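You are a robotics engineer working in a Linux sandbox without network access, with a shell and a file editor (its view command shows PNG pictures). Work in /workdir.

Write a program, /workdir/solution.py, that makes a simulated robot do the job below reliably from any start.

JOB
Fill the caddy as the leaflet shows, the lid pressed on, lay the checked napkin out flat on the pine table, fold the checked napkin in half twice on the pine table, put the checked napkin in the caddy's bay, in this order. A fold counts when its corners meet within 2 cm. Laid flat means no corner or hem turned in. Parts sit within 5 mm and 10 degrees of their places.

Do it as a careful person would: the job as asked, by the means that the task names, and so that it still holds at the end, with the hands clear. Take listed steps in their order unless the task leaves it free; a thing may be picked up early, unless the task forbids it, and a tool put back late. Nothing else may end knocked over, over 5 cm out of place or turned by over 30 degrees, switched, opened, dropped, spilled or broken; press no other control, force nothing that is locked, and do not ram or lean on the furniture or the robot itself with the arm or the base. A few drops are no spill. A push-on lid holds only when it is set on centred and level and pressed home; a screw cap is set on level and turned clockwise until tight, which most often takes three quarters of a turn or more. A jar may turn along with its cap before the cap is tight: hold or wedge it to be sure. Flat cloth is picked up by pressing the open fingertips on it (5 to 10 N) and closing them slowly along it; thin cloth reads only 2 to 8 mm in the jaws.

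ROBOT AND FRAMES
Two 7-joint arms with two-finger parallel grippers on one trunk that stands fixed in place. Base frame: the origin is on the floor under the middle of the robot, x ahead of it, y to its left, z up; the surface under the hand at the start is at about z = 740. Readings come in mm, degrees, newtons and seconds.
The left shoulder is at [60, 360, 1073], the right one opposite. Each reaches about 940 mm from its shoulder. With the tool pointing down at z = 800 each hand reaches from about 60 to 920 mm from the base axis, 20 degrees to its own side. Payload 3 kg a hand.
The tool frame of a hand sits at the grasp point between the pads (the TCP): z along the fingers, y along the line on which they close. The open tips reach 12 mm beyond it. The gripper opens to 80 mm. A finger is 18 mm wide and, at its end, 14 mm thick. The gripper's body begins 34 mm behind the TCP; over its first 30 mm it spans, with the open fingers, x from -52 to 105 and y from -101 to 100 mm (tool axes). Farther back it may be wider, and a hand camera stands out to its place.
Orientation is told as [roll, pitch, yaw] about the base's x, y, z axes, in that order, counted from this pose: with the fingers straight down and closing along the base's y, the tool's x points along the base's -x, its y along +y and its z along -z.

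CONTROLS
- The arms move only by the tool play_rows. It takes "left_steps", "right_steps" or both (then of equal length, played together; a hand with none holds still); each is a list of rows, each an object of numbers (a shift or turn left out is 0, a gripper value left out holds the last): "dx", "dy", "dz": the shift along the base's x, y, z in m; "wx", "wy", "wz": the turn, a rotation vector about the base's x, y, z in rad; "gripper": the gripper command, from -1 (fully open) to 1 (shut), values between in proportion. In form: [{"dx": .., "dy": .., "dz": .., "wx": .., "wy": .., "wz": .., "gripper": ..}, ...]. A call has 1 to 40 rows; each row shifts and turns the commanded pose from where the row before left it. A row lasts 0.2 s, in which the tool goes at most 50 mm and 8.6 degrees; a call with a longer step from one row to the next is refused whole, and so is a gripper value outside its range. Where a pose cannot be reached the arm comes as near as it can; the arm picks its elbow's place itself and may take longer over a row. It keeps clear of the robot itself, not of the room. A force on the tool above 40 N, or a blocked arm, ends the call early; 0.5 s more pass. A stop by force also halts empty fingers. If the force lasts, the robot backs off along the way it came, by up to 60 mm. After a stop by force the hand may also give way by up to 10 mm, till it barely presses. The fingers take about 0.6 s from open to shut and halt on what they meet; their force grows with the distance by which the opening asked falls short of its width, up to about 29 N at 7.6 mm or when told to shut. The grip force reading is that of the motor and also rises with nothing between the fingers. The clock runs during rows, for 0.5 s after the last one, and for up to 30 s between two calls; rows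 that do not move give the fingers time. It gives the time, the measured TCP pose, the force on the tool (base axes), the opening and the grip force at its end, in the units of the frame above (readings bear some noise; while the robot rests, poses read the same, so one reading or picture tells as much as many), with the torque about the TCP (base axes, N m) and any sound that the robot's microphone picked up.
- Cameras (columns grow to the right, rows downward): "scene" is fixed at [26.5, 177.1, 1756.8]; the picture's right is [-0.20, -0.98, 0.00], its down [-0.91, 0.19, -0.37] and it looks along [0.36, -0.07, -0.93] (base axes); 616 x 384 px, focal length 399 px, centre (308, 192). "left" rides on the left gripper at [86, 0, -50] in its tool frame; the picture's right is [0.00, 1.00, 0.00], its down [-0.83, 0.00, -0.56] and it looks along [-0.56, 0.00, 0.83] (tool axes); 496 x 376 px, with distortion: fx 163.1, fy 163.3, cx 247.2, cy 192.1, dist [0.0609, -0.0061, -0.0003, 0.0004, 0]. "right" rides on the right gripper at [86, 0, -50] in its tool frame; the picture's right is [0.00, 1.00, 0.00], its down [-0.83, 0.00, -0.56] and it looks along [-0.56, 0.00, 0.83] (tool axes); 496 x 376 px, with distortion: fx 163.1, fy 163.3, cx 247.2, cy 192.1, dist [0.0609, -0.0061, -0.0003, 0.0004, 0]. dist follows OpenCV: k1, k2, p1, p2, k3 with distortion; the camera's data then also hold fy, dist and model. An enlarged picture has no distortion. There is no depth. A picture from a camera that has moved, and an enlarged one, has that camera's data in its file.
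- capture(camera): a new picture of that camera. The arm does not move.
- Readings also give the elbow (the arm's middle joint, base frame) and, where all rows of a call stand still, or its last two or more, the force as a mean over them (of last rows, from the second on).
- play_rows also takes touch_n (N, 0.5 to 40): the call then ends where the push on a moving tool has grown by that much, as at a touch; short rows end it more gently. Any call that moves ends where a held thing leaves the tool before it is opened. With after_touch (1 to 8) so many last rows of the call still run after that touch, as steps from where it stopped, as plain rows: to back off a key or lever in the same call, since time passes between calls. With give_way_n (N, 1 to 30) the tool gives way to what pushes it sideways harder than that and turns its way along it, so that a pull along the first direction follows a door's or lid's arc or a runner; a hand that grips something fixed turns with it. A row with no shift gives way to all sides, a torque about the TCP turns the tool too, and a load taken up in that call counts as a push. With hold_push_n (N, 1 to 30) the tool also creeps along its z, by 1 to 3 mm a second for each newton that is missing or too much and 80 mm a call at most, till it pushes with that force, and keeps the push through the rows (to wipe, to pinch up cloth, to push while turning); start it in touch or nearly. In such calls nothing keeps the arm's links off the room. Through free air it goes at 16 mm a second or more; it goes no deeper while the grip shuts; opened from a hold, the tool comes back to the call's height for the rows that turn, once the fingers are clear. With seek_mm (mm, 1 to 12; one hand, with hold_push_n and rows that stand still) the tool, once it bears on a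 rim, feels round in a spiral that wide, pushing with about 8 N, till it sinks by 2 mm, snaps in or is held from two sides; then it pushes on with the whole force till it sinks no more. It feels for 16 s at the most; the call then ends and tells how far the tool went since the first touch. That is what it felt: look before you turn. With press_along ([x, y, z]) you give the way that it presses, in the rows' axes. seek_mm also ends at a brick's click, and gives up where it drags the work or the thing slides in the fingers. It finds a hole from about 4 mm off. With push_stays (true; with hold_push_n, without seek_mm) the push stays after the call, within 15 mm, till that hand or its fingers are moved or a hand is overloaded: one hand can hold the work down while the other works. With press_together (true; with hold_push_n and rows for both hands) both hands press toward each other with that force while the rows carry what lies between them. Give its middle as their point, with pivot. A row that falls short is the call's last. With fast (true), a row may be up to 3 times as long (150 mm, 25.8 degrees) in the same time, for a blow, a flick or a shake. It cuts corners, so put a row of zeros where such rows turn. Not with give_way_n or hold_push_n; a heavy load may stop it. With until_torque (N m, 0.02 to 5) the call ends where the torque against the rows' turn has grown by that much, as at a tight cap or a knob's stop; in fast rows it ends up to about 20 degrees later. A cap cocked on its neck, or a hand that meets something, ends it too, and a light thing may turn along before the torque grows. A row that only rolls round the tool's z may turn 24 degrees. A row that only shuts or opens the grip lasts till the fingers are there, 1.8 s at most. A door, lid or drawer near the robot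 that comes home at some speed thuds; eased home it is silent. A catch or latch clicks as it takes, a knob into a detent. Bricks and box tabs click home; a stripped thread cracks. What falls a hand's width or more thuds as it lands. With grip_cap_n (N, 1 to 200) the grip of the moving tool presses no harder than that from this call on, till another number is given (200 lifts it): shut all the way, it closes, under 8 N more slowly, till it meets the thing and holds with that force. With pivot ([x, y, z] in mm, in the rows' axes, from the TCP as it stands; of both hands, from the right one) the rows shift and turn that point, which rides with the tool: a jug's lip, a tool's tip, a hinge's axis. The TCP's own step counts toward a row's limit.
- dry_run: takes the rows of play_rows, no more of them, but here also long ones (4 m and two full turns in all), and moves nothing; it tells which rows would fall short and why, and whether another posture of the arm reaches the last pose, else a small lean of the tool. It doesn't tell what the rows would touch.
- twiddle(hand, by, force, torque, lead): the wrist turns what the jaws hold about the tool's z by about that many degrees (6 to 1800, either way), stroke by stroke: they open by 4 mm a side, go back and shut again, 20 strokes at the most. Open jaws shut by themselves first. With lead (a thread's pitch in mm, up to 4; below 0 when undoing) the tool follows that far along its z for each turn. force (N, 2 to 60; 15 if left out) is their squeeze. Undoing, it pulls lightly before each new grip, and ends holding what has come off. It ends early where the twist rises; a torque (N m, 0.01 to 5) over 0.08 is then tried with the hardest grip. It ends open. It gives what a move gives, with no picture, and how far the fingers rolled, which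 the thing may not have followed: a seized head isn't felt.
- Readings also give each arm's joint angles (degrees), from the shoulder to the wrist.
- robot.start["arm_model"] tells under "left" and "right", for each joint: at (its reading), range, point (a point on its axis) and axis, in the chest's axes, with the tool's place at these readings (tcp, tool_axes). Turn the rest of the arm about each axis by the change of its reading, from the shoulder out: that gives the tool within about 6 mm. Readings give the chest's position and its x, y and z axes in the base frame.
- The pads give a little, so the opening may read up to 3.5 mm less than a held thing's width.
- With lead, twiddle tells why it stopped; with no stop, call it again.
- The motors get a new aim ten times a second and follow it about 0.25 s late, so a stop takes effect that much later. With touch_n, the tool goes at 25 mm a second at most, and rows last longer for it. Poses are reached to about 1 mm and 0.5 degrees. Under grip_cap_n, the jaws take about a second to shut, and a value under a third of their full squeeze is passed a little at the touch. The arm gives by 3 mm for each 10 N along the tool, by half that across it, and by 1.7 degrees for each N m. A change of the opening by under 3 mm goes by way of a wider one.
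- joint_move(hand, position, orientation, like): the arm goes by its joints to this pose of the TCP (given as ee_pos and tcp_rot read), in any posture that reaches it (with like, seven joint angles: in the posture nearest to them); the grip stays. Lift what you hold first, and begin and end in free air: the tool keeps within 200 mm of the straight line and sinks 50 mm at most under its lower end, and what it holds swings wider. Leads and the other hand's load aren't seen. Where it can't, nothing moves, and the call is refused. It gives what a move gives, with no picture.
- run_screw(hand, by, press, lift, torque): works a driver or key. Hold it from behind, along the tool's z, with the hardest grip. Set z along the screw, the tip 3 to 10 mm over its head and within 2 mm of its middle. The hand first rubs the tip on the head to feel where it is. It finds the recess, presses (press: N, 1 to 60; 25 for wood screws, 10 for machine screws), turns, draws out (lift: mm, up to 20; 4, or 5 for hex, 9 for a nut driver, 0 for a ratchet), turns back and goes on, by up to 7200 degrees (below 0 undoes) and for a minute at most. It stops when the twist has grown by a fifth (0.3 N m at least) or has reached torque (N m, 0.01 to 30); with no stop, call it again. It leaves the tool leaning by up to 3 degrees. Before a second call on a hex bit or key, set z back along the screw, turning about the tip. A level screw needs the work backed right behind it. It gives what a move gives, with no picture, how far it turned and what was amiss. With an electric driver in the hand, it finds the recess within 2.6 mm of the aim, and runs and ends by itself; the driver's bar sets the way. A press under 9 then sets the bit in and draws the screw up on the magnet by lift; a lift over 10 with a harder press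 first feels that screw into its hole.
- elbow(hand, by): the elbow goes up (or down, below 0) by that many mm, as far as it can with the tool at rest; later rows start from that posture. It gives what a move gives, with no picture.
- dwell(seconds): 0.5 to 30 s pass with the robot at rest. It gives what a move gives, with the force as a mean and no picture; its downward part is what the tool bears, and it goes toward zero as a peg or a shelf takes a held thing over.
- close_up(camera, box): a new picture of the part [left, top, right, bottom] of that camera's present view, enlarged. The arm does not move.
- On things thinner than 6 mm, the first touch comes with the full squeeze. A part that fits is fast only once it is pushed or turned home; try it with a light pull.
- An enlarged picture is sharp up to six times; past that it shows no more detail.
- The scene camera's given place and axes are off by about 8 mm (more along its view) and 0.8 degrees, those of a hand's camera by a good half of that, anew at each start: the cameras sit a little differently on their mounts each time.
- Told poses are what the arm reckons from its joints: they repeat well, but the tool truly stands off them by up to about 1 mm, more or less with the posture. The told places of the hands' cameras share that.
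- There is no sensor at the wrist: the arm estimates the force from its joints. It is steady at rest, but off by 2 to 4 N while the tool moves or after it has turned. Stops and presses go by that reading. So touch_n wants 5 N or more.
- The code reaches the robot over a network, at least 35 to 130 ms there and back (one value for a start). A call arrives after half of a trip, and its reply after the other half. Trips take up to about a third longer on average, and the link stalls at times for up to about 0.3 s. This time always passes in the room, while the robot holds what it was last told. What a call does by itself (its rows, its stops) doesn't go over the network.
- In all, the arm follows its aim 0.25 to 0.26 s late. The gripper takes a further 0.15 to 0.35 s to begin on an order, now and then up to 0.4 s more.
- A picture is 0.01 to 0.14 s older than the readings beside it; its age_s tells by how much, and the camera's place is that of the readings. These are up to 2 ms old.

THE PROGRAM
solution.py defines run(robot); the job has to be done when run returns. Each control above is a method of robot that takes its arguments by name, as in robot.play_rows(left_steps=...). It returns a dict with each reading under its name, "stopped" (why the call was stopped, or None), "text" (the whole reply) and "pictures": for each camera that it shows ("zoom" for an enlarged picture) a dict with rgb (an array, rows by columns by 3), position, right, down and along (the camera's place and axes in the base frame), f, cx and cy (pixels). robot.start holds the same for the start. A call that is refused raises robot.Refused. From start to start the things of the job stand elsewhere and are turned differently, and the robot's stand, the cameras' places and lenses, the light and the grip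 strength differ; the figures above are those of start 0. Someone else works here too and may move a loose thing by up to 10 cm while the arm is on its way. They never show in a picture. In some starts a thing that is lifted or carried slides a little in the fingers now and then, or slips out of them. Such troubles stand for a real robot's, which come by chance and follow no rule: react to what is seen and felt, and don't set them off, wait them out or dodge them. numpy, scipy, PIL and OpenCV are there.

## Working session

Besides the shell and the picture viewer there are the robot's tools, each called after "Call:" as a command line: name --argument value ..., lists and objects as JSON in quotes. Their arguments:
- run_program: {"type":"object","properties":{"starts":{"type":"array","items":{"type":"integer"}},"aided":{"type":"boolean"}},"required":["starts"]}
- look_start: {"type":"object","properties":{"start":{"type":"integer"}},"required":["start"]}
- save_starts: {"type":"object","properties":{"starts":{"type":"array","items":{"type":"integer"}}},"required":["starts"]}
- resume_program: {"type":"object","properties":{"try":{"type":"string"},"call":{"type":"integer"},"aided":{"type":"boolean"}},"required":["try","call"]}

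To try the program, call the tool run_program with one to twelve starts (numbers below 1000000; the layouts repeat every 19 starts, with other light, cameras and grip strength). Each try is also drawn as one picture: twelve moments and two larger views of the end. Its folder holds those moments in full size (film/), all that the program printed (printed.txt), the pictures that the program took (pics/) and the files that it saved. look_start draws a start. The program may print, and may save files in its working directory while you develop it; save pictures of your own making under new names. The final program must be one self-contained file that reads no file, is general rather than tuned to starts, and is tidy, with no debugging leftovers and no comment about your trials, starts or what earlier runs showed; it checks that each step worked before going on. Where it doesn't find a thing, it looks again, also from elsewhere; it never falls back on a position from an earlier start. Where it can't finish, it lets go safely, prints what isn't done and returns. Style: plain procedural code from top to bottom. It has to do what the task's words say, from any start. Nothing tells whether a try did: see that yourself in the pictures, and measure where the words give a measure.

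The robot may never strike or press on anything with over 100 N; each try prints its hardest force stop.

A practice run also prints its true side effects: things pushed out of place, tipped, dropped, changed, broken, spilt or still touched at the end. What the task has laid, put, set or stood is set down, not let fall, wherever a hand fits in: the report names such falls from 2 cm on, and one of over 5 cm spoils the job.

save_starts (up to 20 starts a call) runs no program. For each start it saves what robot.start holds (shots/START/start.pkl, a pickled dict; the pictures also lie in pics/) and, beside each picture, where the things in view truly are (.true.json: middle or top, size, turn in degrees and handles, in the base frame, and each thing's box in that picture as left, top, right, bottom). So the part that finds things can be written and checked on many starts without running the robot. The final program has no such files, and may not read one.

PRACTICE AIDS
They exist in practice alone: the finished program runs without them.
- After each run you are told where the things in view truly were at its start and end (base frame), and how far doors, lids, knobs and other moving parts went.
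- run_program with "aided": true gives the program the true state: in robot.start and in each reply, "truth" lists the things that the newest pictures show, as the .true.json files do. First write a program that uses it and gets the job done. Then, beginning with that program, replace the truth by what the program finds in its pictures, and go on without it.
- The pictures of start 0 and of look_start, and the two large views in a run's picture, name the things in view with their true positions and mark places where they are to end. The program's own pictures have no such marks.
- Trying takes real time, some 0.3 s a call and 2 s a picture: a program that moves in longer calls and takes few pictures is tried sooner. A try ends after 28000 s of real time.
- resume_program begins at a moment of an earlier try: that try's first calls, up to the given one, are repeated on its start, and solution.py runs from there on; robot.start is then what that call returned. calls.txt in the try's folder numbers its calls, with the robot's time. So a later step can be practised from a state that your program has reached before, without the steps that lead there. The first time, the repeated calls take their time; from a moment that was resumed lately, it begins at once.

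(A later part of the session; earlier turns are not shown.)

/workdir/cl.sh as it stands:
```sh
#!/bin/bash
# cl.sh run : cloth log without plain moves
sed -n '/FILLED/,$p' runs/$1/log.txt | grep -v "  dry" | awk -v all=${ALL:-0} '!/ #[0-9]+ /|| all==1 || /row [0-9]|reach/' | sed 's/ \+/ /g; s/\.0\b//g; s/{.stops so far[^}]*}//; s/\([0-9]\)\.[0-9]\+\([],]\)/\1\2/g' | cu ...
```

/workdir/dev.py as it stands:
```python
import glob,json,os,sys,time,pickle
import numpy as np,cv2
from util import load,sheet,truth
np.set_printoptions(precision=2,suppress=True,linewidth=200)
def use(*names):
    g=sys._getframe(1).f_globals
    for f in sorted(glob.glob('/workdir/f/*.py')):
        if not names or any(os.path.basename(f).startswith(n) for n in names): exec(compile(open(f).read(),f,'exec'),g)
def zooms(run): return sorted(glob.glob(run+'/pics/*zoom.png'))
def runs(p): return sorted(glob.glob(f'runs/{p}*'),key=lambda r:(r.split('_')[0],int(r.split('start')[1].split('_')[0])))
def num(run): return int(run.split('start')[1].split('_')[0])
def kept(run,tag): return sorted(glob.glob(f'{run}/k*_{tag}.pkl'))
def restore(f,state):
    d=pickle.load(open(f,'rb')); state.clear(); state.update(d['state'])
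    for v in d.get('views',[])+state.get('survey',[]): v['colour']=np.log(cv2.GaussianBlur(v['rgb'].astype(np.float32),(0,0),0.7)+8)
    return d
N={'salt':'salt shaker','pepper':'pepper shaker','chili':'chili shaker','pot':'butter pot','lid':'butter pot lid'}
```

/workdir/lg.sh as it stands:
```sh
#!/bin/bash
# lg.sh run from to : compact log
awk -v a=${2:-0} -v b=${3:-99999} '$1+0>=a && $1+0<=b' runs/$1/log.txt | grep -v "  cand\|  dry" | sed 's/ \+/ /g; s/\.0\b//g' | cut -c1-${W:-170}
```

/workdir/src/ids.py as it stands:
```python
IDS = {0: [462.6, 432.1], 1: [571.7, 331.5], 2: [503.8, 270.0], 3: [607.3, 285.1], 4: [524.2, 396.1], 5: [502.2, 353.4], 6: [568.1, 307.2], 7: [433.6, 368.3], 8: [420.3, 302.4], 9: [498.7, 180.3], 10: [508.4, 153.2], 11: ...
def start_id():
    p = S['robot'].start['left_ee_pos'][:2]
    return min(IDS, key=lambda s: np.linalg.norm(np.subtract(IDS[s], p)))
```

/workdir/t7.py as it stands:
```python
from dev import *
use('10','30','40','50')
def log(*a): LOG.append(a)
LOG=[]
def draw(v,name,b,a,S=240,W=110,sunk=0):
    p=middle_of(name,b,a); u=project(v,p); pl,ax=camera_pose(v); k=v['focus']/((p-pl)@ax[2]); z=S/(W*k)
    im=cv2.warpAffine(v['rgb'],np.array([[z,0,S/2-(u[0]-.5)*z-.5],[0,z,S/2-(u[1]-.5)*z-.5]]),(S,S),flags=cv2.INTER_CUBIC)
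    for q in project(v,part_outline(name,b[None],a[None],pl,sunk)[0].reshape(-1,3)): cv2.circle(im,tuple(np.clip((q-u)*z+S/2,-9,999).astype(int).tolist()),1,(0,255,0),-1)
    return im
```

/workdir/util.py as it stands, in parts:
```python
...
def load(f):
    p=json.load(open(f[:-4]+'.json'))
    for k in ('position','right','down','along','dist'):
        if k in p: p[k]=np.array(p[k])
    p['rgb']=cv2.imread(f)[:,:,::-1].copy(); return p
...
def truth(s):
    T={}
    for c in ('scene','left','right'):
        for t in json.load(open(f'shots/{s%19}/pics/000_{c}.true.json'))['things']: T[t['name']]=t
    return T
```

```bash
cd /workdir; ls runs; cat ids.py; cat looks.py; ls runs/014_start25 | head -30; nproc; free -g
```

```text
002_start6
003_start6
004_start4
004_start6
004_start7
005_start1
005_start10
005_start15
005_start16
005_start6
005_start8
006_start1
006_start10
006_start12
006_start14
006_start15
006_start16
006_start18
006_start4
006_start5
006_start6
006_start7
006_start8
007_start1
007_start15
007_start16
007_start18
007_start8
007_start9
008_start0
008_start1
008_start13
008_start15
008_start16
008_start17
008_start2
008_start4
008_start5
008_start7
009_start0
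009_start1
009_start2
009_start3
009_start4
009_start5
009_start6
009_start7
009_start8
009_start9
010_start0
010_start1
010_start11
010_start13
010_start15
010_start16
010_start3
010_start6
011_start10
011_start17
011_start18
011_start2
011_start3
011_start5
011_start6
011_start9
012_start10
012_start12
012_start14
012_start15
012_start3
012_start4
012_start7
012_start8
013_start0
013_start1
013_start15
013_start16
013_start17
013_start4
013_start5
013_start7
013_start8
013_start9
014_start19
014_start20
014_start21
014_start22
014_start23
014_start25
014_start29
014_start31
014_start32
015_start25
016_start25
017_start25
018_start25
IDS = {0: [447.0, 365.0], 1: [534.0, 210.0], 2: [495.0, 226.0], 3: [430.0, 166.0], 4: [549.0, 302.0], 5: [552.0, 244.0], 6: [552.0, 226.0], 7: [533.0, 320.0], 8: [556.0, 272.0], 9: [467.0, 129.0], 10: [534.0, 144.0], 11: [519.0, 258.0], 12: [608.0, 323.0], 13: [402.0, 389.0], 14: [542.0, 312.0], 15: [488.0, 237.0], 16: [554.0, 180.0], 17: [482.0, 320.0], 18: [532.0, 202.0]}
import sys; sys.path.insert(0,'/workdir')
from t17 import *
# looks.py cols size half run[:slice]...   maps of the kept looks
cols,S,half=map(int,sys.argv[1:4]); ims=[]
for a in sys.argv[4:]:
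  pre,_,sl=a.partition('@')
  for run in runs(pre):
    fs=sorted(kept(run,'look')+kept(run,'bay'),key=lambda f:int(os.path.basename(f)[1:].split('_')[0]))
    for i,f in list(enumerate(fs))[eval('np.s_[%s]'%(sl or ':'))]:
        d=restore(f,state); v=d['views'][0]; bay='bay' in f
        cl=cmap(v,d['middle'],half,in_bay=bay)
        if cl is None: im=cv2.resize(v['rgb'],(S,S))
        else: im=show(cl,[] if bay else [c for c in outline_corners(cl) if c['score']>.5],S=S)
        cv2.putText(im,'%d/%d'%(num(run),i),(3,18),0,.6,(255,255,0),2); ims.append(im)
grid_save(ims,cols)
calls.txt
film
film.png
k01_cal.pkl
k02_cal.pkl
k03_survey.pkl
k04_insp.pkl
k05_fin.pkl
k06_re.pkl
k07_held.pkl
k08_insp.pkl
k09_fin.pkl
k10_re.pkl
k11_held.pkl
k12_insp.pkl
k13_fin.pkl
k14_re.pkl
k15_held.pkl
k16_insp.pkl
k17_fin.pkl
k18_re.pkl
k19_held.pkl
k20_insp.pkl
k21_fin.pkl
k22_re.pkl
k23_look.pkl
k24_corner.pkl
k25_corner.pkl
k26_corner.pkl
k27_look.pkl
2
               total        used        free      shared  buff/cache   available
Mem:               3           0           3           0           0           3
Swap:              0           0           0
```

```bash
cd /workdir; python3 looks.py 6 300 300 014; cat t17.py | head -40
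```

```text
from t7 import *
use('70')
def show(cl,corners,S=256,half=None):
    im=cl['im'].copy(); cv2.polylines(im,[(cl['outline']-cl['low'])[:,::-1].astype(np.int32)],True,(0,0,255),1)
    im=np.ascontiguousarray(im[::-1,::-1]); n=len(im)
    P=lambda p: tuple((n-1-(p-cl['low'])[::-1]).astype(int).tolist())
    for c in corners:
        if c['score']<0.3: continue
        col=(0,255,0) if c['score']>0.6 else (0,255,255)
        for s in (-1,1): cv2.line(im,P(c['tip']),P(c['tip']+40*toward(c['inward']+s*(45+c['frame'][3]))),col,2)
        cv2.putText(im,'%d:%d%d'%(c['score']*100,*c['dyed']),P(c['tip']+[12,45]),0,0.8*n/500,col,2)
    return cv2.resize(im,(S,S),interpolation=cv2.INTER_AREA)
def cmap(v,mid,half,**k):
    cl=napkin_map(v,np.asarray(mid,float),half,**k)
    if cl: cl['im']=sample(v,project(v,at_height(floor_grid(cl['low'],cl['low']+2*half,1.),CLOTH_TOP)),np.ascontiguousarray(v['rgb']))[0]
    return cl
def grid_save(ims,cols,f='v/a.png'):
    while len(ims)%cols: ims.append(ims[0]*0)
    cv2.imwrite(f,np.vstack([np.hstack(ims[i:i+cols]) for i in range(0,len(ims),cols)])[...,::-1])
if __name__=='__main__':
    out=''
    for run in runs('010')+runs('011')+runs('012'):
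        d=restore(kept(run,'survey')[0],state); out+=' %.0f'%(table_edge(d['views'])-truth(num(run))['pine table']['top'][0]+390)
    print(out); print({s:truth(s)['pine table']['top'][:2] for s in range(19)})
    ims=[]; done=set()
    for run in runs('008')+runs('006')+runs('007'):
        s=num(run)
        if s in done: continue
        done.add(s); f=zooms(run)[0]; j=json.load(open(f[:-4]+'.json')); j['rgb']=cv2.imread(f)[...,::-1]; T=truth(s)
        state.update(mount={'left':np.zeros(6)},caddy=np.array([*T['supper caddy']['centre'][:2],90 if s!=15 else 0]))
        t=time.time(); cl=cmap(as_view(j,'left'),T['checked napkin']['centre'],170); cs=outline_corners(cl); im=show(cl,cs); cv2.putText(im,str(s),(3,20),0,.7,(255,255,0),2); ims.append(im)
    print(time.time()-t); grid_save(ims,5)
```

View /workdir/v/a.png

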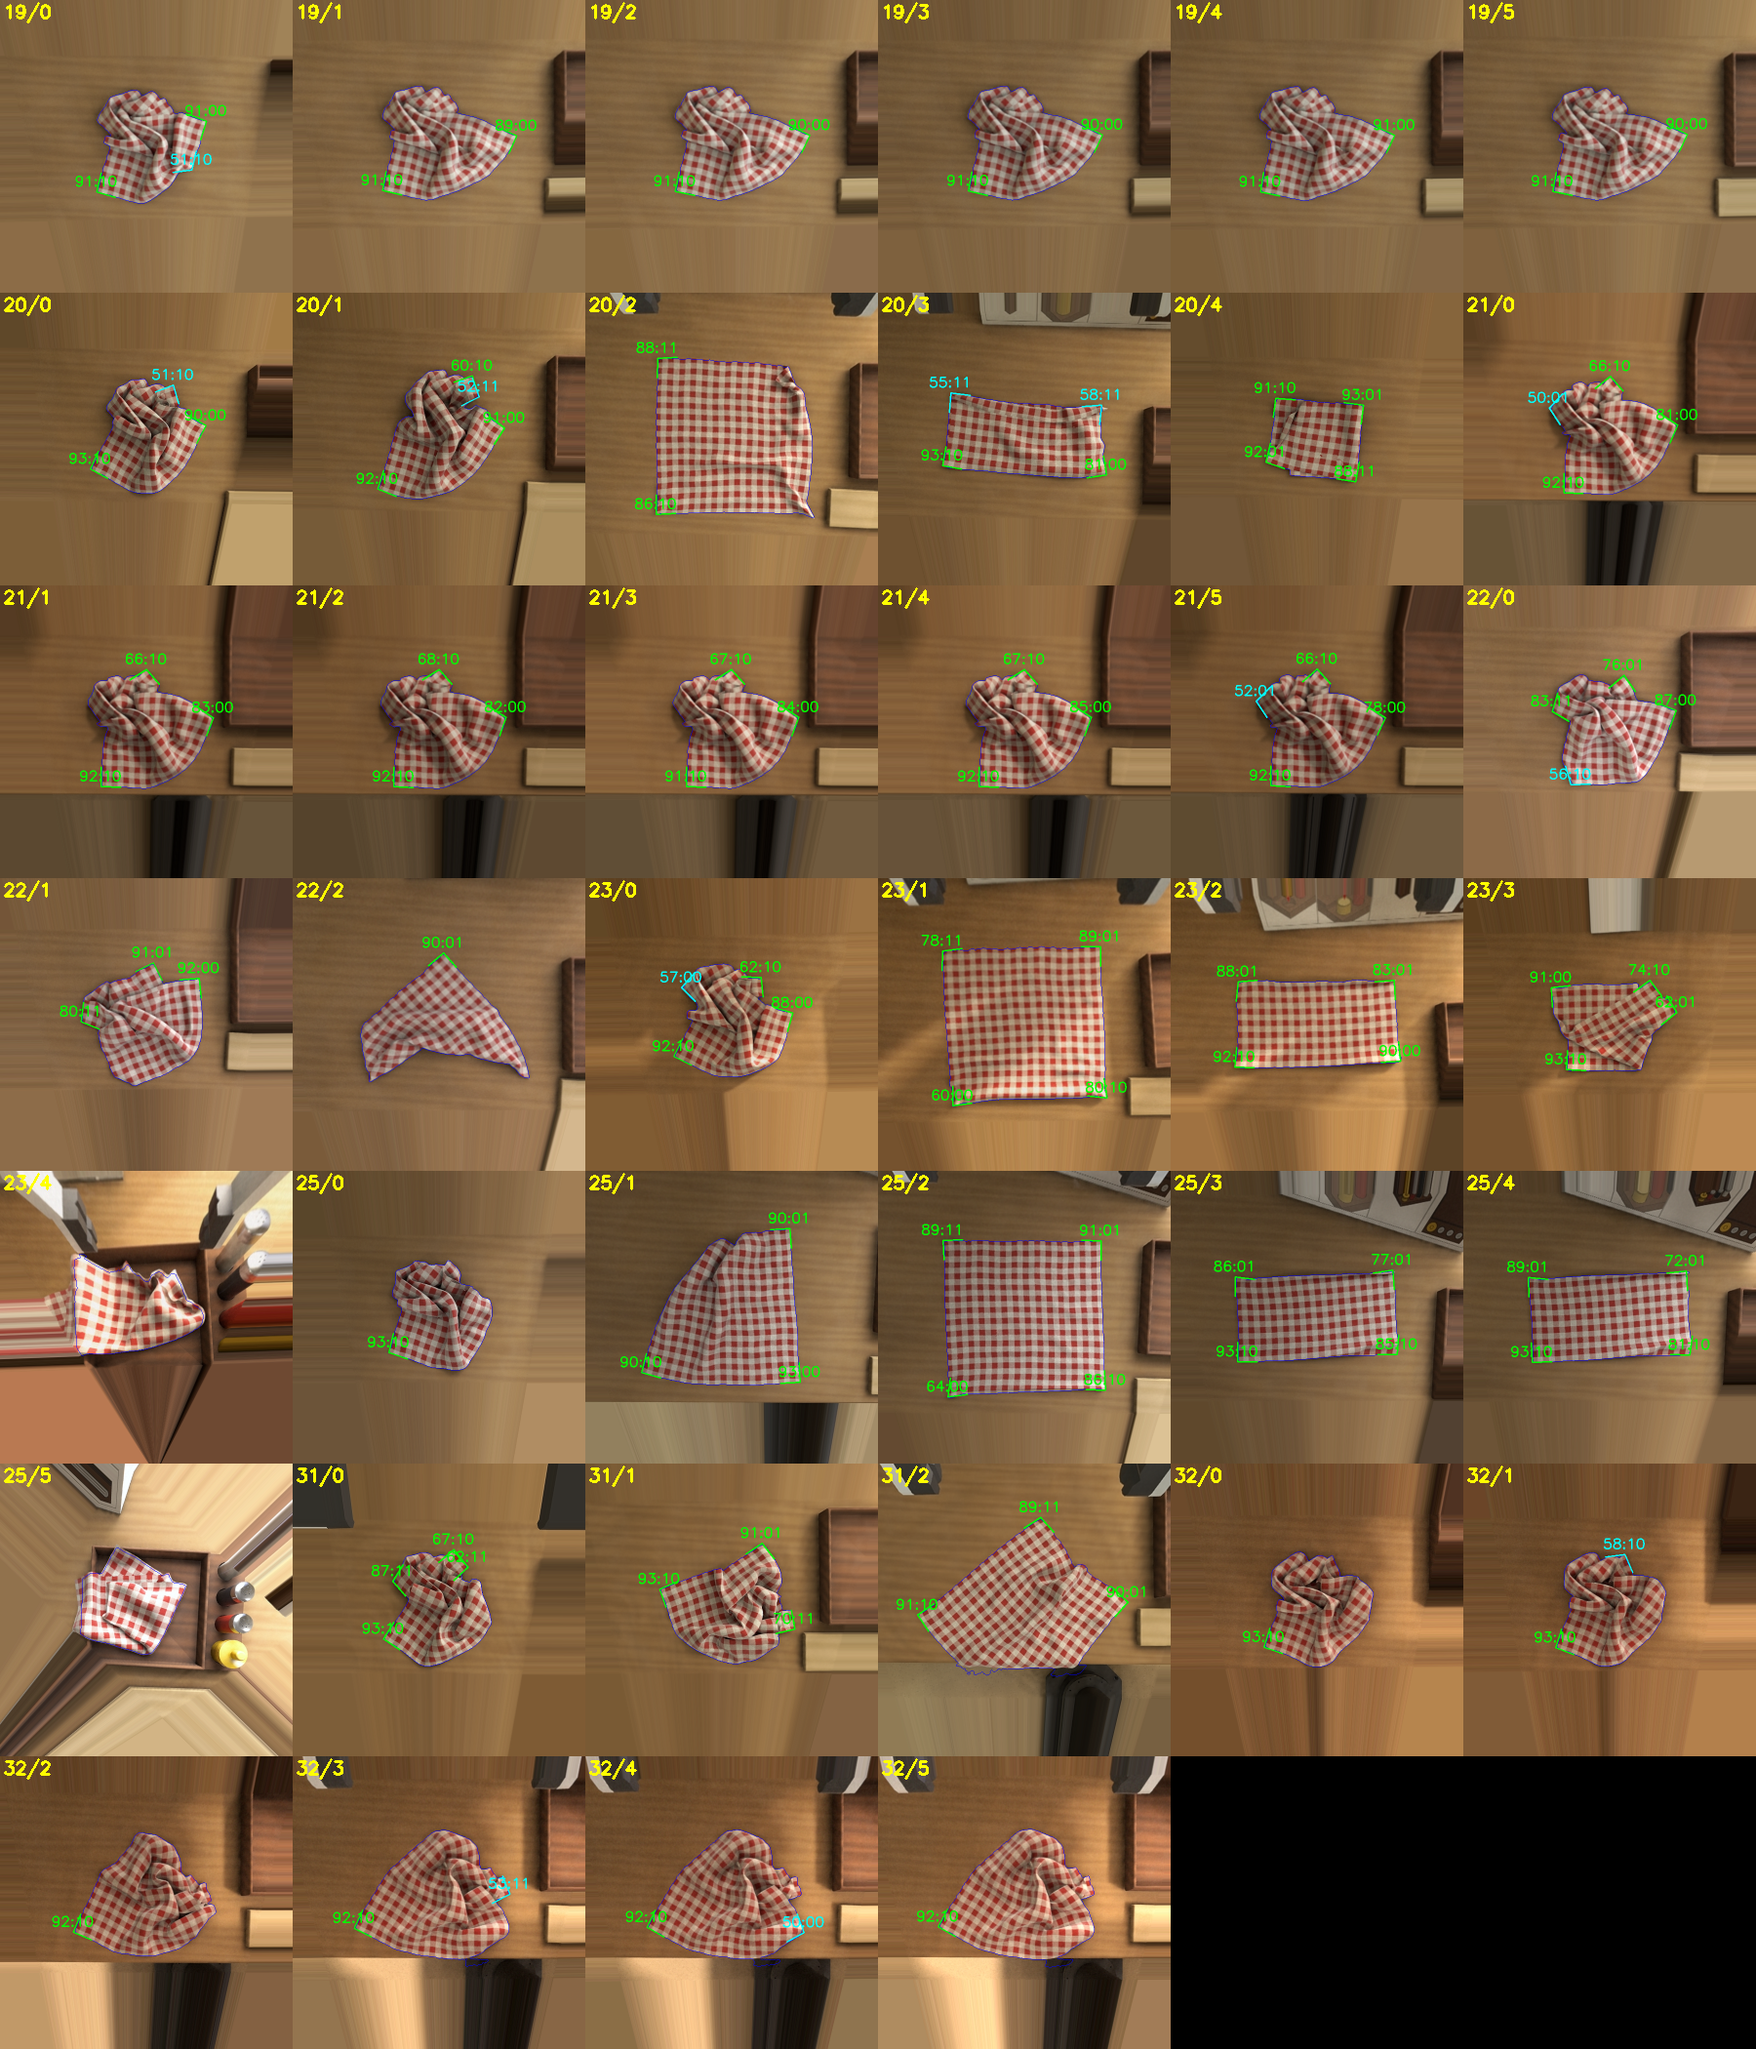

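```bash
cd /workdir; cat > /tmp/a.py <<'E'
import sys; sys.path.insert(0,'/workdir')
from t7 import *
for s in range(19):
    T=truth(s); t=T['pine table']; c=T['supper caddy']; n=T['checked napkin']
    l=[v for k,v in T.items() if 'leaf' in k]
    l=l[0] if l else {}
    print(s,'near',t['top'][0]-390,'tc',t['top'][1],'caddy',np.round(c['centre'][:2]),round(c.get('turn',c.get('yaw',0))),'leaf',np.round(l.get('centre',[0,0])[:2]),l.get('turn'),'A',np.round(n['own_corners'][3][:2]),'B',np.round(n['own_corners'][2]))
print(T['pine table'],l,[k for k in T])
import pickle
p=pickle.load(open('shots/0/start.pkl','rb')); print([ (j['range']) for j in p['arm_model']['left']['joints']] if 'joints' in p['arm_model']['left'] else p['arm_model']['left'])
E
python3 /tmp/a.py; grep -h -i "hardest" runs/01[3-8]*/printed.txt | sort | uniq -c | sort -k1,1 | head -20; ls runs/014_start25 | tail -8; cat t7.py | head -30
```

```text
0 near 255.0 tc 250.0 caddy [495. -41.] -90 leaf [846. 238.] None A [339. 461.] B [481. 238. 741.]
1 near 305.0 tc 150.0 caddy [ 545. -141.] -90 leaf [917. 127.] None A [450. 322.] B [542.  89. 741.]
2 near 355.0 tc 200.0 caddy [595. -91.] -90 leaf [0 0] None A [365. 300.] B [490. 101. 741.]
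3 near 255.0 tc 150.0 caddy [ 495. -141.] -90 leaf [890. 123.] None A [324. 224.] B [435.  25. 743.]
4 near 305.0 tc 200.0 caddy [ 544. -106.] -87 leaf [0 0] None A [468. 418.] B [554. 177. 742.]
5 near 355.0 tc 200.0 caddy [586. -82.] -90 leaf [0 0] None A [431. 329.] B [578. 124. 741.]
6 near 305.0 tc 150.0 caddy [ 548. -150.] -93 leaf [899. 111.] None A [460. 323.] B [558. 131. 741.]
7 near 305.0 tc 250.0 caddy [545. -41.] -90 leaf [893. 189.] None A [442. 408.] B [550. 188. 741.]
8 near 305.0 tc 200.0 caddy [545. -91.] -90 leaf [904. 130.] None A [453. 373.] B [581. 155. 741.]
9 near 305.0 tc 100.0 caddy [ 547. -180.] -89 leaf [865.  54.] None A [358. 227.] B [498.  14. 741.]
10 near 305.0 tc 100.0 caddy [ 543. -201.] -88 leaf [866.  28.] None A [441. 237.] B [515.  40. 741.]
11 near 305.0 tc 200.0 caddy [ 539. -142.] -91 leaf [0 0] None A [391. 348.] B [587. 200. 747.]
12 near 355.0 tc 250.0 caddy [595. -41.] -89 leaf [0 0] None A [535. 434.] B [588. 259. 741.]
13 near 255.0 tc 300.0 caddy [495.   9.] -90 leaf [824. 240.] None A [307. 490.] B [413. 296. 741.]
14 near 355.0 tc 200.0 caddy [595. -91.] -92 leaf [0 0] None A [453. 407.] B [543. 241. 741.]
15 near 305.0 tc 150.0 caddy [595. -71.] 178 leaf [910. 131.] None A [393. 334.] B [498. 108. 741.]
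16 near 305.0 tc 100.0 caddy [ 545. -191.] -90 leaf [897.  65.] None A [459. 285.] B [576.  68. 741.]
17 near 305.0 tc 200.0 caddy [546. -88.] -89 leaf [0 0] None A [365. 388.] B [480. 173. 741.]
18 near 305.0 tc 150.0 caddy [ 547. -158.] -91 leaf [889. 107.] None A [409. 283.] B [549.  82. 741.]
{'name': 'pine table', 'top': [695.0, 150.0, 740.0], 'size': [1220.0, 780.0], 'yaw': 90.0} {'name': 'caddy leaflet', 'centre': [889.0, 107.0, 873.0], 'size': [420.0, 193.0, 265.0], 'yaw': -97.0, 'tilt': 0, 'foot_top_z': [740.0, 1005.0], 'box': [269, 231, 519, 397]} ['supper caddy', 'chili shaker', 'salt shaker', 'pepper shaker', 'butter pot', 'butter pot lid', 'checked napkin', 'pine table', "caddy's bay", 'shaker board', 'caddy leaflet']
{'at': [-7.44, -24.17, -2.55, 143.32, -1.19, 60.93, -9.16], 'range': [[-164.0, 164.0], [-99.0, 99.0], [-164.0, 164.0], [6.0, 174.0], [-164.0, 164.0], [-33.0, 179.0], [-209.0, 119.0]], 'point': [[60.0, 360.0, 0.0], [60.0, 360.0, 0.0], [-68.3, 343.3, 288.3], [5.8, 356.6, 322.0], [376.2, 418.2, 206.9], [376.2, 418.2, 206.9], [462.9, 432.2, 99.7]], 'axis': [[0.0, 0.0, -1.0], [-0.1294, 0.9916, 0.0], [0.4059, 0.053, -0.9124], [-0.1696, 0.9854, -0.0182], [-0.862, -0.1393, 0.4874], [-0.1596, 0.9872, -0.0001], [0.0017, 0.0003, 1.0]], 'slides': [False, False, False, False, False, False, False], 'tcp': [462.7, 432.2, -0.3], 'tool_axes': [[-1.0, -0.0004, 0.0017], [-0.0004, 1.0, -0.0003], [-0.0017, -0.0003, -1.0]]}
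k34_look.pkl
k35_look.pkl
k36_look.pkl
k37_bay.pkl
log.txt
pics
printed.txt
solution.py
from dev import *
use('10','30','40','50')
def log(*a): LOG.append(a)
LOG=[]
def draw(v,name,b,a,S=240,W=110,sunk=0):
    p=middle_of(name,b,a); u=project(v,p); pl,ax=camera_pose(v); k=v['focus']/((p-pl)@ax[2]); z=S/(W*k)
    im=cv2.warpAffine(v['rgb'],np.array([[z,0,S/2-(u[0]-.5)*z-.5],[0,z,S/2-(u[1]-.5)*z-.5]]),(S,S),flags=cv2.INTER_CUBIC)
    for q in project(v,part_outline(name,b[None],a[None],pl,sunk)[0].reshape(-1,3)): cv2.circle(im,tuple(np.clip((q-u)*z+S/2,-9,999).astype(int).tolist()),1,(0,255,0),-1)
    return im
```

```bash
cd /workdir; tail -22 runs/014_start23/log.txt | cut -c1-260; cat runs/014_start23/printed.txt | tail; head -5 runs/014_start23/calls.txt; grep -h "force" runs/014*/log.txt | grep -o "force.*" | sort | uniq -c | sort -rn | head -20; cat kin.py | head -50
```

```text
 273.7    #176 L[615.3,133.4,753.8][0.0,-0.1,0.9] F[-2.9,-2.1,6.7] g40.0  
 277.1    #177 L[615.7,134.0,753.9][0.2,-0.2,1.1] F[0.4,-1.4,6.3] g2.0  
 278.1    #178 L[614.3,134.0,765.9][0.2,-0.1,1.1] F[-1.4,-0.9,-0.4] g2.0  
 278.1 pinch [2.0]
 283.1    #179 L[608.3,448.8,758.7][0.2,-0.1,1.1] F[-1.2,-2.2,1.4] g2.0  
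 284.3    #180 L[608.3,448.9,758.8][0.2,-0.1,1.1] F[-0.7,-2.1,1.7] g20.0  
 285.9    #181 L[607.9,449.3,850.1][0.2,-0.1,1.1] F[0.2,0.5,-0.2] g20.0  
 287.6    #182 L[632.4,348.1,1038.5][-0.1,15.0,-0.2] F[2.3,-0.1,1.8] g80.0  
 287.6 TRUE look [[666,439,741],[704,272,741],[692,474,743],[696,443,741]] 0.33 768.0
 287.6 QUAD fold2 [[521.0,310.0],[521.0,433.0],[696.0,486.0],[699.0,200.0]] [123.0,183.0,286.0,209.0] [0.0,0.0,11.0,50.0] 34
 289.9    #185 L[609.3,452.0,820.0][0.1,0.1,0.6] F[-0.6,-1.9,0.5] g44.0  
 291.3    #186 L[608.6,451.6,759.5][0.1,0.1,0.6] F[-0.7,-0.8,1.0] g44.0  
 292.5    #187 L[609.3,452.0,754.8][-0.2,-0.1,0.5] F[-1.0,-3.0,9.2] g44.2  
 300.7    #188 L[609.0,451.9,754.9][-0.2,-0.2,0.5] F[-1.5,-1.2,9.2] g8.8  
 302.3    #189 L[608.7,451.9,766.4][-0.2,-0.1,0.5] F[-0.1,-2.0,0.7] g2.0  
 302.3 pinch [2.0]
 309.7    #190 L[553.9,-78.6,965.7][0.0,-0.2,2.7] F[-1.6,-1.6,0.5] g2.0  {'left hand out of reach, approached as far as the arm can': 'row 34 (row 34: joint 1 at its end (1 is at the shoulder); short by 4.0 mm and 0.0 degrees)'}
 310.7    #191 L[554.6,-78.2,956.2][0.1,-0.3,3.1] F[-1.8,-2.2,1.5] g2.0  {'left hand out of reach, approached as far as the arm can': 'row 1 (row 1: joint 1 at its end (1 is at the shoulder); short by 6.0 mm and 0.0 degrees)'}
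 312.1    #192 L[554.8,-78.0,955.8][0.1,-0.3,3.1] F[-1.9,-1.2,1.6] g20.0  
 314.2    #193 L[554.7,-77.7,849.7][0.1,-0.3,3.1] F[-2.0,-0.4,1.2] g20.0  
 315.7    #194 L[555.1,-77.2,854.6][0.2,0.4,1.3] F[-1.8,-1.9,1.7] g80.0  {'left hand out of reach, approached as far as the arm can': 'row 1 (row 1: joint 1 at its end (1 is at the shoulder); short by 14.0 mm and 6.0 degrees)'}
 315.7 TRUE bay [[581,145,741],[542,7,752],[580,-95,773],[636,77,741]] 0.4 782.0
1 2.3 s play_rows
2 3.7 s play_rows
3 3.8 s close_up
4 7.9 s play_rows
5 8.0 s close_up
     49 force changed by as much as was asked {'stopped in row 1 (right hand)': "the force on the tool changed by as much as was asked; the commanded pose now lies on the row's line, as far along as the tool got"}
      3 force changed by as much as was asked {'stopped in row 1 (left hand)': "the force on the tool changed by as much as was asked; the commanded pose now lies on the row's line, as far along as the tool got"}
      3 force changed by as much as was asked {'heard': 'snap', 'stopped in row 1 (right hand)': "the force on the tool changed by as much as was asked; the commanded pose now lies on the row's line, as far along as the tool got"} heard: snap
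      2 force changed by as much as was asked {'stopped in row 12 (left hand)': "the force on the tool changed by as much as was asked; the commanded pose now lies on the row's line, as far along as the tool got"}
      1 force passed its limit at 40 N (the readings are from after the stop) {'stops so far': '4, the hardest at 40 N', 'stopped in row 2 (left hand)': 'the force on the tool passed its limit at 40 N (the readings are from after the stop); the commanded pose is now the measured one'}
      1 force passed its limit at 40 N (the readings are from after the stop) {'stops so far': '3, the hardest at 40 N', 'stopped in row 3 (left hand)': 'the force on the tool passed its limit at 40 N (the readings are from after the stop); the commanded pose is now the measured one'}
      1 force passed its limit at 40 N (the readings are from after the stop) {'stops so far': '2, the hardest at 40 N', 'stopped in row 4 (left hand)': 'the force on the tool passed its limit at 40 N (the readings are from after the stop); the commanded pose is now the measured one'}
      1 force passed its limit at 40 N (the readings are from after the stop) {'stops so far': '1, the hardest at 40 N', 'stopped in row 4 (right hand)': 'the force on the tool passed its limit at 40 N (the readings are from after the stop); the commanded pose is now the measured one'}
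      1 force passed its limit at 40 N (the readings are from after the stop) {'stops so far': '1, the hardest at 40 N', 'stopped in row 3 (left hand)': 'the force on the tool passed its limit at 40 N (the readings are from after the stop); the commanded pose is now the measured one'}
      1 force changed by as much as was asked {'stopped in row 10 (right hand)': "the force on the tool changed by as much as was asked; the commanded pose now lies on the row's line, as far along as the tool got"}
import pickle,numpy as np
from scipy.spatial.transform import Rotation as Rot
from scipy.optimize import least_squares
d=pickle.load(open('shots/0/start.pkl','rb'))
AM=d['arm_model']; CH=np.array(d['chest position'])
DOWN=np.diag([-1.,1,-1])
def tool(yaw=0,pitch=0,roll=0): return Rot.from_euler('xyz',[roll,pitch,yaw],degrees=True).as_matrix()@DOWN
def fk(h,q,pts=False):
    m=AM[h]; R=np.eye(3); t=np.zeros(3); P=[]
    Rs=Rot.from_rotvec(np.array(m['axis'])*np.radians(np.array(q)-m['at'])[:,None]).as_matrix()
    for i in range(7):
        p=np.array(m['point'][i]); P.append(R@p+t+CH)
        t=R@(p-Rs[i]@p)+t; R=R@Rs[i]
    out=(R@np.array(m['tcp'])+t+CH, R@np.array(m['tool_axes']).T)
    return out+(np.array(P),) if pts else out
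def ik(h,p,R,q0=None,w=0.002):
    m=AM[h]; lo,hi=np.array(m['range']).T
    q0=np.array(m['at']) if q0 is None else np.clip(q0,lo+1e-3,hi-1e-3)
    def f(q):
        a,B=fk(h,q); return np.r_[a-p,Rot.from_matrix(B@R.T).as_rotvec()*200,(q-q0)*w]
    s=least_squares(f,q0,bounds=(lo,hi),max_nfev=100)
    return s.x,np.linalg.norm(s.fun[:6])
if __name__=='__main__':
    np.set_printoptions(precision=0,suppress=True)
    for r in (220,240,260,280,300,320):
      for z in (765,790,860):
        for pitch in (0,15):
            q,e=ik('right',np.array([60+r,-360,z]),tool(0,pitch))
            best=min((ik('right',np.array([60+r,-360,z]),tool(0,pitch),q+np.array([a,0,-a,0,a,0,0])) for a in (-50,50)),key=lambda x:x[1])
            print(r,z,pitch,q,round(e,1),best[0],round(best[1],1))
    for r in (760,780,800,820,840,860,880,900):
        print(r,[round(ik('right',np.array([60+r,-360,755]),tool(0,-pitch))[1],1) for pitch in (0,10,20,30,45)])
```

```bash
cd /workdir; W=150 ./lg.sh 014_start29 28 400 | grep -v "^[0-9. ]*#[0-9]* [LR][^ ]* F[^ ]* g[0-9.]* *$" | head -120
```

```text
 39.7 survey lid [342,-205.49,752.04] [0,0,1]
 39.7 survey pot [370.92,-397.08,741.46] [0,0,1]
 39.7 survey chili [423.65,24.49,739.44] [0,0,1]
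 39.7 survey salt [367.12,56.09,756.13] [0.04,-1,0.03]
 39.7 survey pepper [312.43,-308.73,738.98] [0,0,1]
 56 inspect chili [423.26,23.93,740.32] [0,0,1] 0.69
 56 is chili [0.29,0.3,0.7]
 56 hold right 0.34 [0,0,-1]
 59.3 still 0.62
 59.3 final chili [423.23,23.84,740.04] [0,0,1] 0.66
 65.7 hold right 0.32 [0,0,-1]
 68.2 #39 row 1 (right hand): the held thing left the tool {'stopped in row 1 (right hand)': 'the held thing left the tool; the commanded pose is now 
 72.6 inspect salt [366.51,55.51,757.08] [0.03,-1,-0.02] 0.77
 72.6 is salt [0.8,0.34,0.34]
 72.6 hold right 44.33 [0.05,0.2,-0.98]
 75.5 still 0.9
 75.5 final salt [366.47,55.5,757.09] [0.04,-1,-0.02] 0.81
 81.3 hold right 45.87 [0,0.98,-0.18]
 84.6 #51 R[367.8,5.5,909.9][-3,-11.5,92.3] F[0.2,2.3,-0.2] g0 row 8 (right hand): the held thing left the tool {'heard': 'thud', 'stopped in row 8 (r
 87.2 confirm [1.02,-0.84,-0.09] 0.98
 98.6 survey lid [341.89,-205.61,751.92] [0,0,1]
 98.6 survey pot [370.81,-397.18,741.98] [0,0,1]
 98.6 survey salt [377.07,-42.82,778.92] [-0.06,0.92,-0.39]
 98.6 survey pepper [312.12,-308.65,739.57] [0,0,1]
 98.6 survey chili [433.87,19.88,753.54] [0.79,-0.58,0.2]
 121.5 inspect chili [433.48,19.76,753.25] [0.76,-0.61,0.22] 0.68
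 121.5 is chili [0.22,0.22,0.71]
 121.5 hold right 28.53 [-0.15,-0.12,-0.98]
 124.6 still 0.3
 131.2 inspect lid [340.28,-205.97,752.46] [0,0,1] 0.87
 131.2 is lid [0.87]
 131.2 hold right 8.54 [0,0,-1]
 134.2 still 0.87
 134.2 final lid [340.3,-206.16,752.5] [0,0,1] 0.89
 139.7 hold right 0.31 [0,0,-1]
 146.4 #94 R[543.5,-154.4,772.9][-0.1,0,19.9] F[-0.4,1.1,-0.2] g14.5 row 1 (right hand): force changed by as much as was asked {'stopped in row 1 (rig
 146.4 lowered lid [-0.15,-0.21,0.3]
 155.9 inspect lid [543.86,-153.76,745.61] [0,0,1] 0.9
 155.9 is lid [0.89]
 155.9 hold right 0.31 [0,0,-1]
 159.3 still 0.89
 159.3 final lid [543.8,-153.78,745.58] [0,0,1] 0.9
 164.6 hold right 0.31 [0,0,-1]
 168.4 #111 
 169.9 #112 R[543.5,-153.9,772.3][-0.3,-0.3,20.2] F[-0.7,0.6,2.3] g14.5 row 1 (right hand): force changed by as much as was asked {'stopped in row 1 (
 169.9 lowered lid [0.09,0.38,-0.72]
 179.3 inspect lid [543.5,-154,745.88] [0,0,1] 0.88
 179.3 is lid [0.88]
 179.3 hold right 0.31 [0,0,-1]
 182.7 still 0.9
 182.7 final lid [543.53,-153.91,745.66] [0,0,1] 0.89
 187.9 hold right 0.31 [0,0,-1]
 189.9 #127 
 193.2 #130 R[543,-154.4,772.5][0.1,-0.1,20.1] F[-0.3,-0.3,-1.6] g14.5 row 1 (right hand): force changed by as much as was asked {'stopped in row 1 (r
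 193.2 lowered lid [-0.63,-0.2,-0.54]
 202.8 inspect lid [542.75,-154,745.57] [0,0,1] 0.9
 202.8 is lid [0.9]
 202.8 hold right 0.31 [0,0,-1]
 206.3 still 0.89
 206.3 final lid [542.75,-153.97,745.55] [0,0,1] 0.9
 211.6 hold right 0.31 [-0,-0,-1]
 217.1 #148 R[543.8,-154,772][0,0.3,20.3] F[2.1,-1.4,-0.3] g14.5 row 1 (right hand): force changed by as much as was asked {'stopped in row 1 (right h
 217.1 lowered lid [0.26,0.23,-0.65]
 226.8 inspect lid [543.62,-153.86,745.4] [0,0,1] 0.9
 226.8 is lid [0.89]
 226.8 hold right 0.31 [0,0,-1]
 230.1 still 0.89
 230.1 final lid [543.58,-153.81,745.55] [0,0,1] 0.9
 235.2 hold right 0.31 [0,0,-1]
 240.5 #166 R[544.6,-154.8,772.7][-0.2,-0.3,19.8] F[0.6,-1.1,-1.2] g14.5 row 1 (right hand): force changed by as much as was asked {'stopped in row 1 
 240.5 lowered lid [0.49,-0.78,-0.55]
 244 CRASH Traceback (most recent call last):
```

```bash
cd /workdir; for r in 015 016 017 018; do echo $r; W=200 ./cl.sh ${r}_start25; ls runs/${r}_start25/pics | grep png | tr '\n' ' '; done; cat mm.py
```

```text
015
 293.7 FILLED {'par': 0, 'gap': 44, 'inner': 32, 'back': 30}
 294.4 CRASH Traceback (most recent call last):
 File "solution.py", line 1232, in run
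 try: experiment(robot)
 ~~~~~~~~~~^^^^^^^
 File "solution.py", line 1239, in experiment
 q = report('fold1', look_at_napkin(np.array([600., 235.])))
 ~~~~~~~~~~~~~~^^^^^^^^^^^^^^^^^^^^^^^^
 File "solution.py", line 1101, in look_at_napkin
 view = close_view('left', at_height(cloth['middle'], TABLE), 0.9 * radius + 20)
 File "solution.py", line 291, in close_view
 lens = state['robot'].start['pictures'][hand]
 ~~~~~~~~~~~~~~~~~~~~~~~~~~~~~~~~^^^^^^
KeyError: 'left'

217_zoom.png 016
 293.7 FILLED {'par': 0, 'gap': 44, 'inner': 32, 'back': 30}
 294.4 TRUE look [[666,398,741],[668,77,741],[699,83,754],[692,403,743]] 0.52 757
 294.4 QUAD fold1 [[533,71],[514,396],[686,404],[700,83]] [325,173,322,167] [4,1,1,1] 54
 308.5 pinch [4]
 323.4 TRUE look [[668,384,741],[640,382,773],[685,401,741],[694,388,742]] 0.27 774
 323.4 QUAD fold2 [[519,231],[517,378],[684,406],[699,236]] [147,170,171,180] [3,1,4,4] 27
217_zoom.png 218_zoom.png 226_zoom.png 228_zoom.png 233_zoom.png 234_zoom.png 017
 293.7 FILLED {'par': 0, 'gap': 34, 'inner': 44, 'back': 40}
 294.4 TRUE look [[666,398,741],[668,77,741],[699,83,754],[692,403,743]] 0.52 757
 294.4 QUAD fold1 [[533,72],[514,396],[686,404],[700,83]] [325,173,322,167] [3,1,1,1] 54
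 303.6 pinch [1]
 313.7 TRUE look [[666,393,741],[715,217,741],[664,372,772],[694,394,743]] 0.33 775
 313.7 QUAD fold2 [[521,241],[514,390],[685,394],[704,137]] [148,170,258,211] [1,2,1,49] 33
217_zoom.png 218_zoom.png 225_zoom.png 228_zoom.png 233_zoom.png 234_zoom.png 018
 293.7 FILLED {'par': 1, 'gap': 40, 'inner': 10, 'back': 8}
 294.4 TRUE look [[666,398,741],[668,77,741],[699,83,754],[692,403,743]] 0.52 757
 294.4 QUAD fold1 [[533,71],[514,396],[686,404],[700,83]] [325,173,322,167] [4,1,1,1] 54
 305.5 pinch [1]
 317.4 TRUE look [[667,401,741],[715,246,741],[638,361,755],[694,405,742]] 0.3 782
 317.4 QUAD fold2 [[520,277],[514,400],[683,417],[703,169]] [124,170,249,212] [2,2,13,58] 31
217_zoom.png 218_zoom.png 226_zoom.png 228_zoom.png 233_zoom.png 234_zoom.png import sys,cv2,glob,numpy as np,os
# usage: mm.py runprefix cols width idx...   (idx: python index into the list of pics, or a glob)
runs=sorted(glob.glob(f'runs/{sys.argv[1]}*'),key=lambda r:(r.split('_')[0],int(r.split('start')[1].split('_')[0])))
cols=int(sys.argv[2]); W=int(sys.argv[3]); H=int(W*float(os.environ.get('A',0.76)))
ims=[]
for run in runs:
  al=[f for f in sorted(glob.glob(run+'/pics/*.png')) if '/000_' not in f]
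  fs=[]
  for a in sys.argv[4:]:
    try: fs.append(al[int(a)])
    except ValueError: fs+=sorted(glob.glob(f'{run}/{a}'))
    except IndexError: pass
  for f in fs:
    im=cv2.imread(f); s=min(W/im.shape[1],H/im.shape[0]); im=cv2.resize(im,None,fx=s,fy=s,interpolation=cv2.INTER_AREA if s<1 else cv2.INTER_CUBIC)
    o=np.zeros((H,W,3),np.uint8); o[:min(H,im.shape[0]),:min(W,im.shape[1])]=im[:H,:W]
    cv2.putText(o,run.split('start')[1]+':'+os.path.basename(f)[:-4],(3,16),0,0.55,(0,255,0),2); ims.append(o)
while len(ims)%cols: ims.append(ims[0]*0)
cv2.imwrite(os.environ.get('O','v/a.png'),np.vstack([np.hstack(ims[i:i+cols]) for i in range(0,len(ims),cols)]))
```

```bash
cd /workdir; python3 mm.py 016 3 520 1 2 3 5
```

```text
(no output)
```

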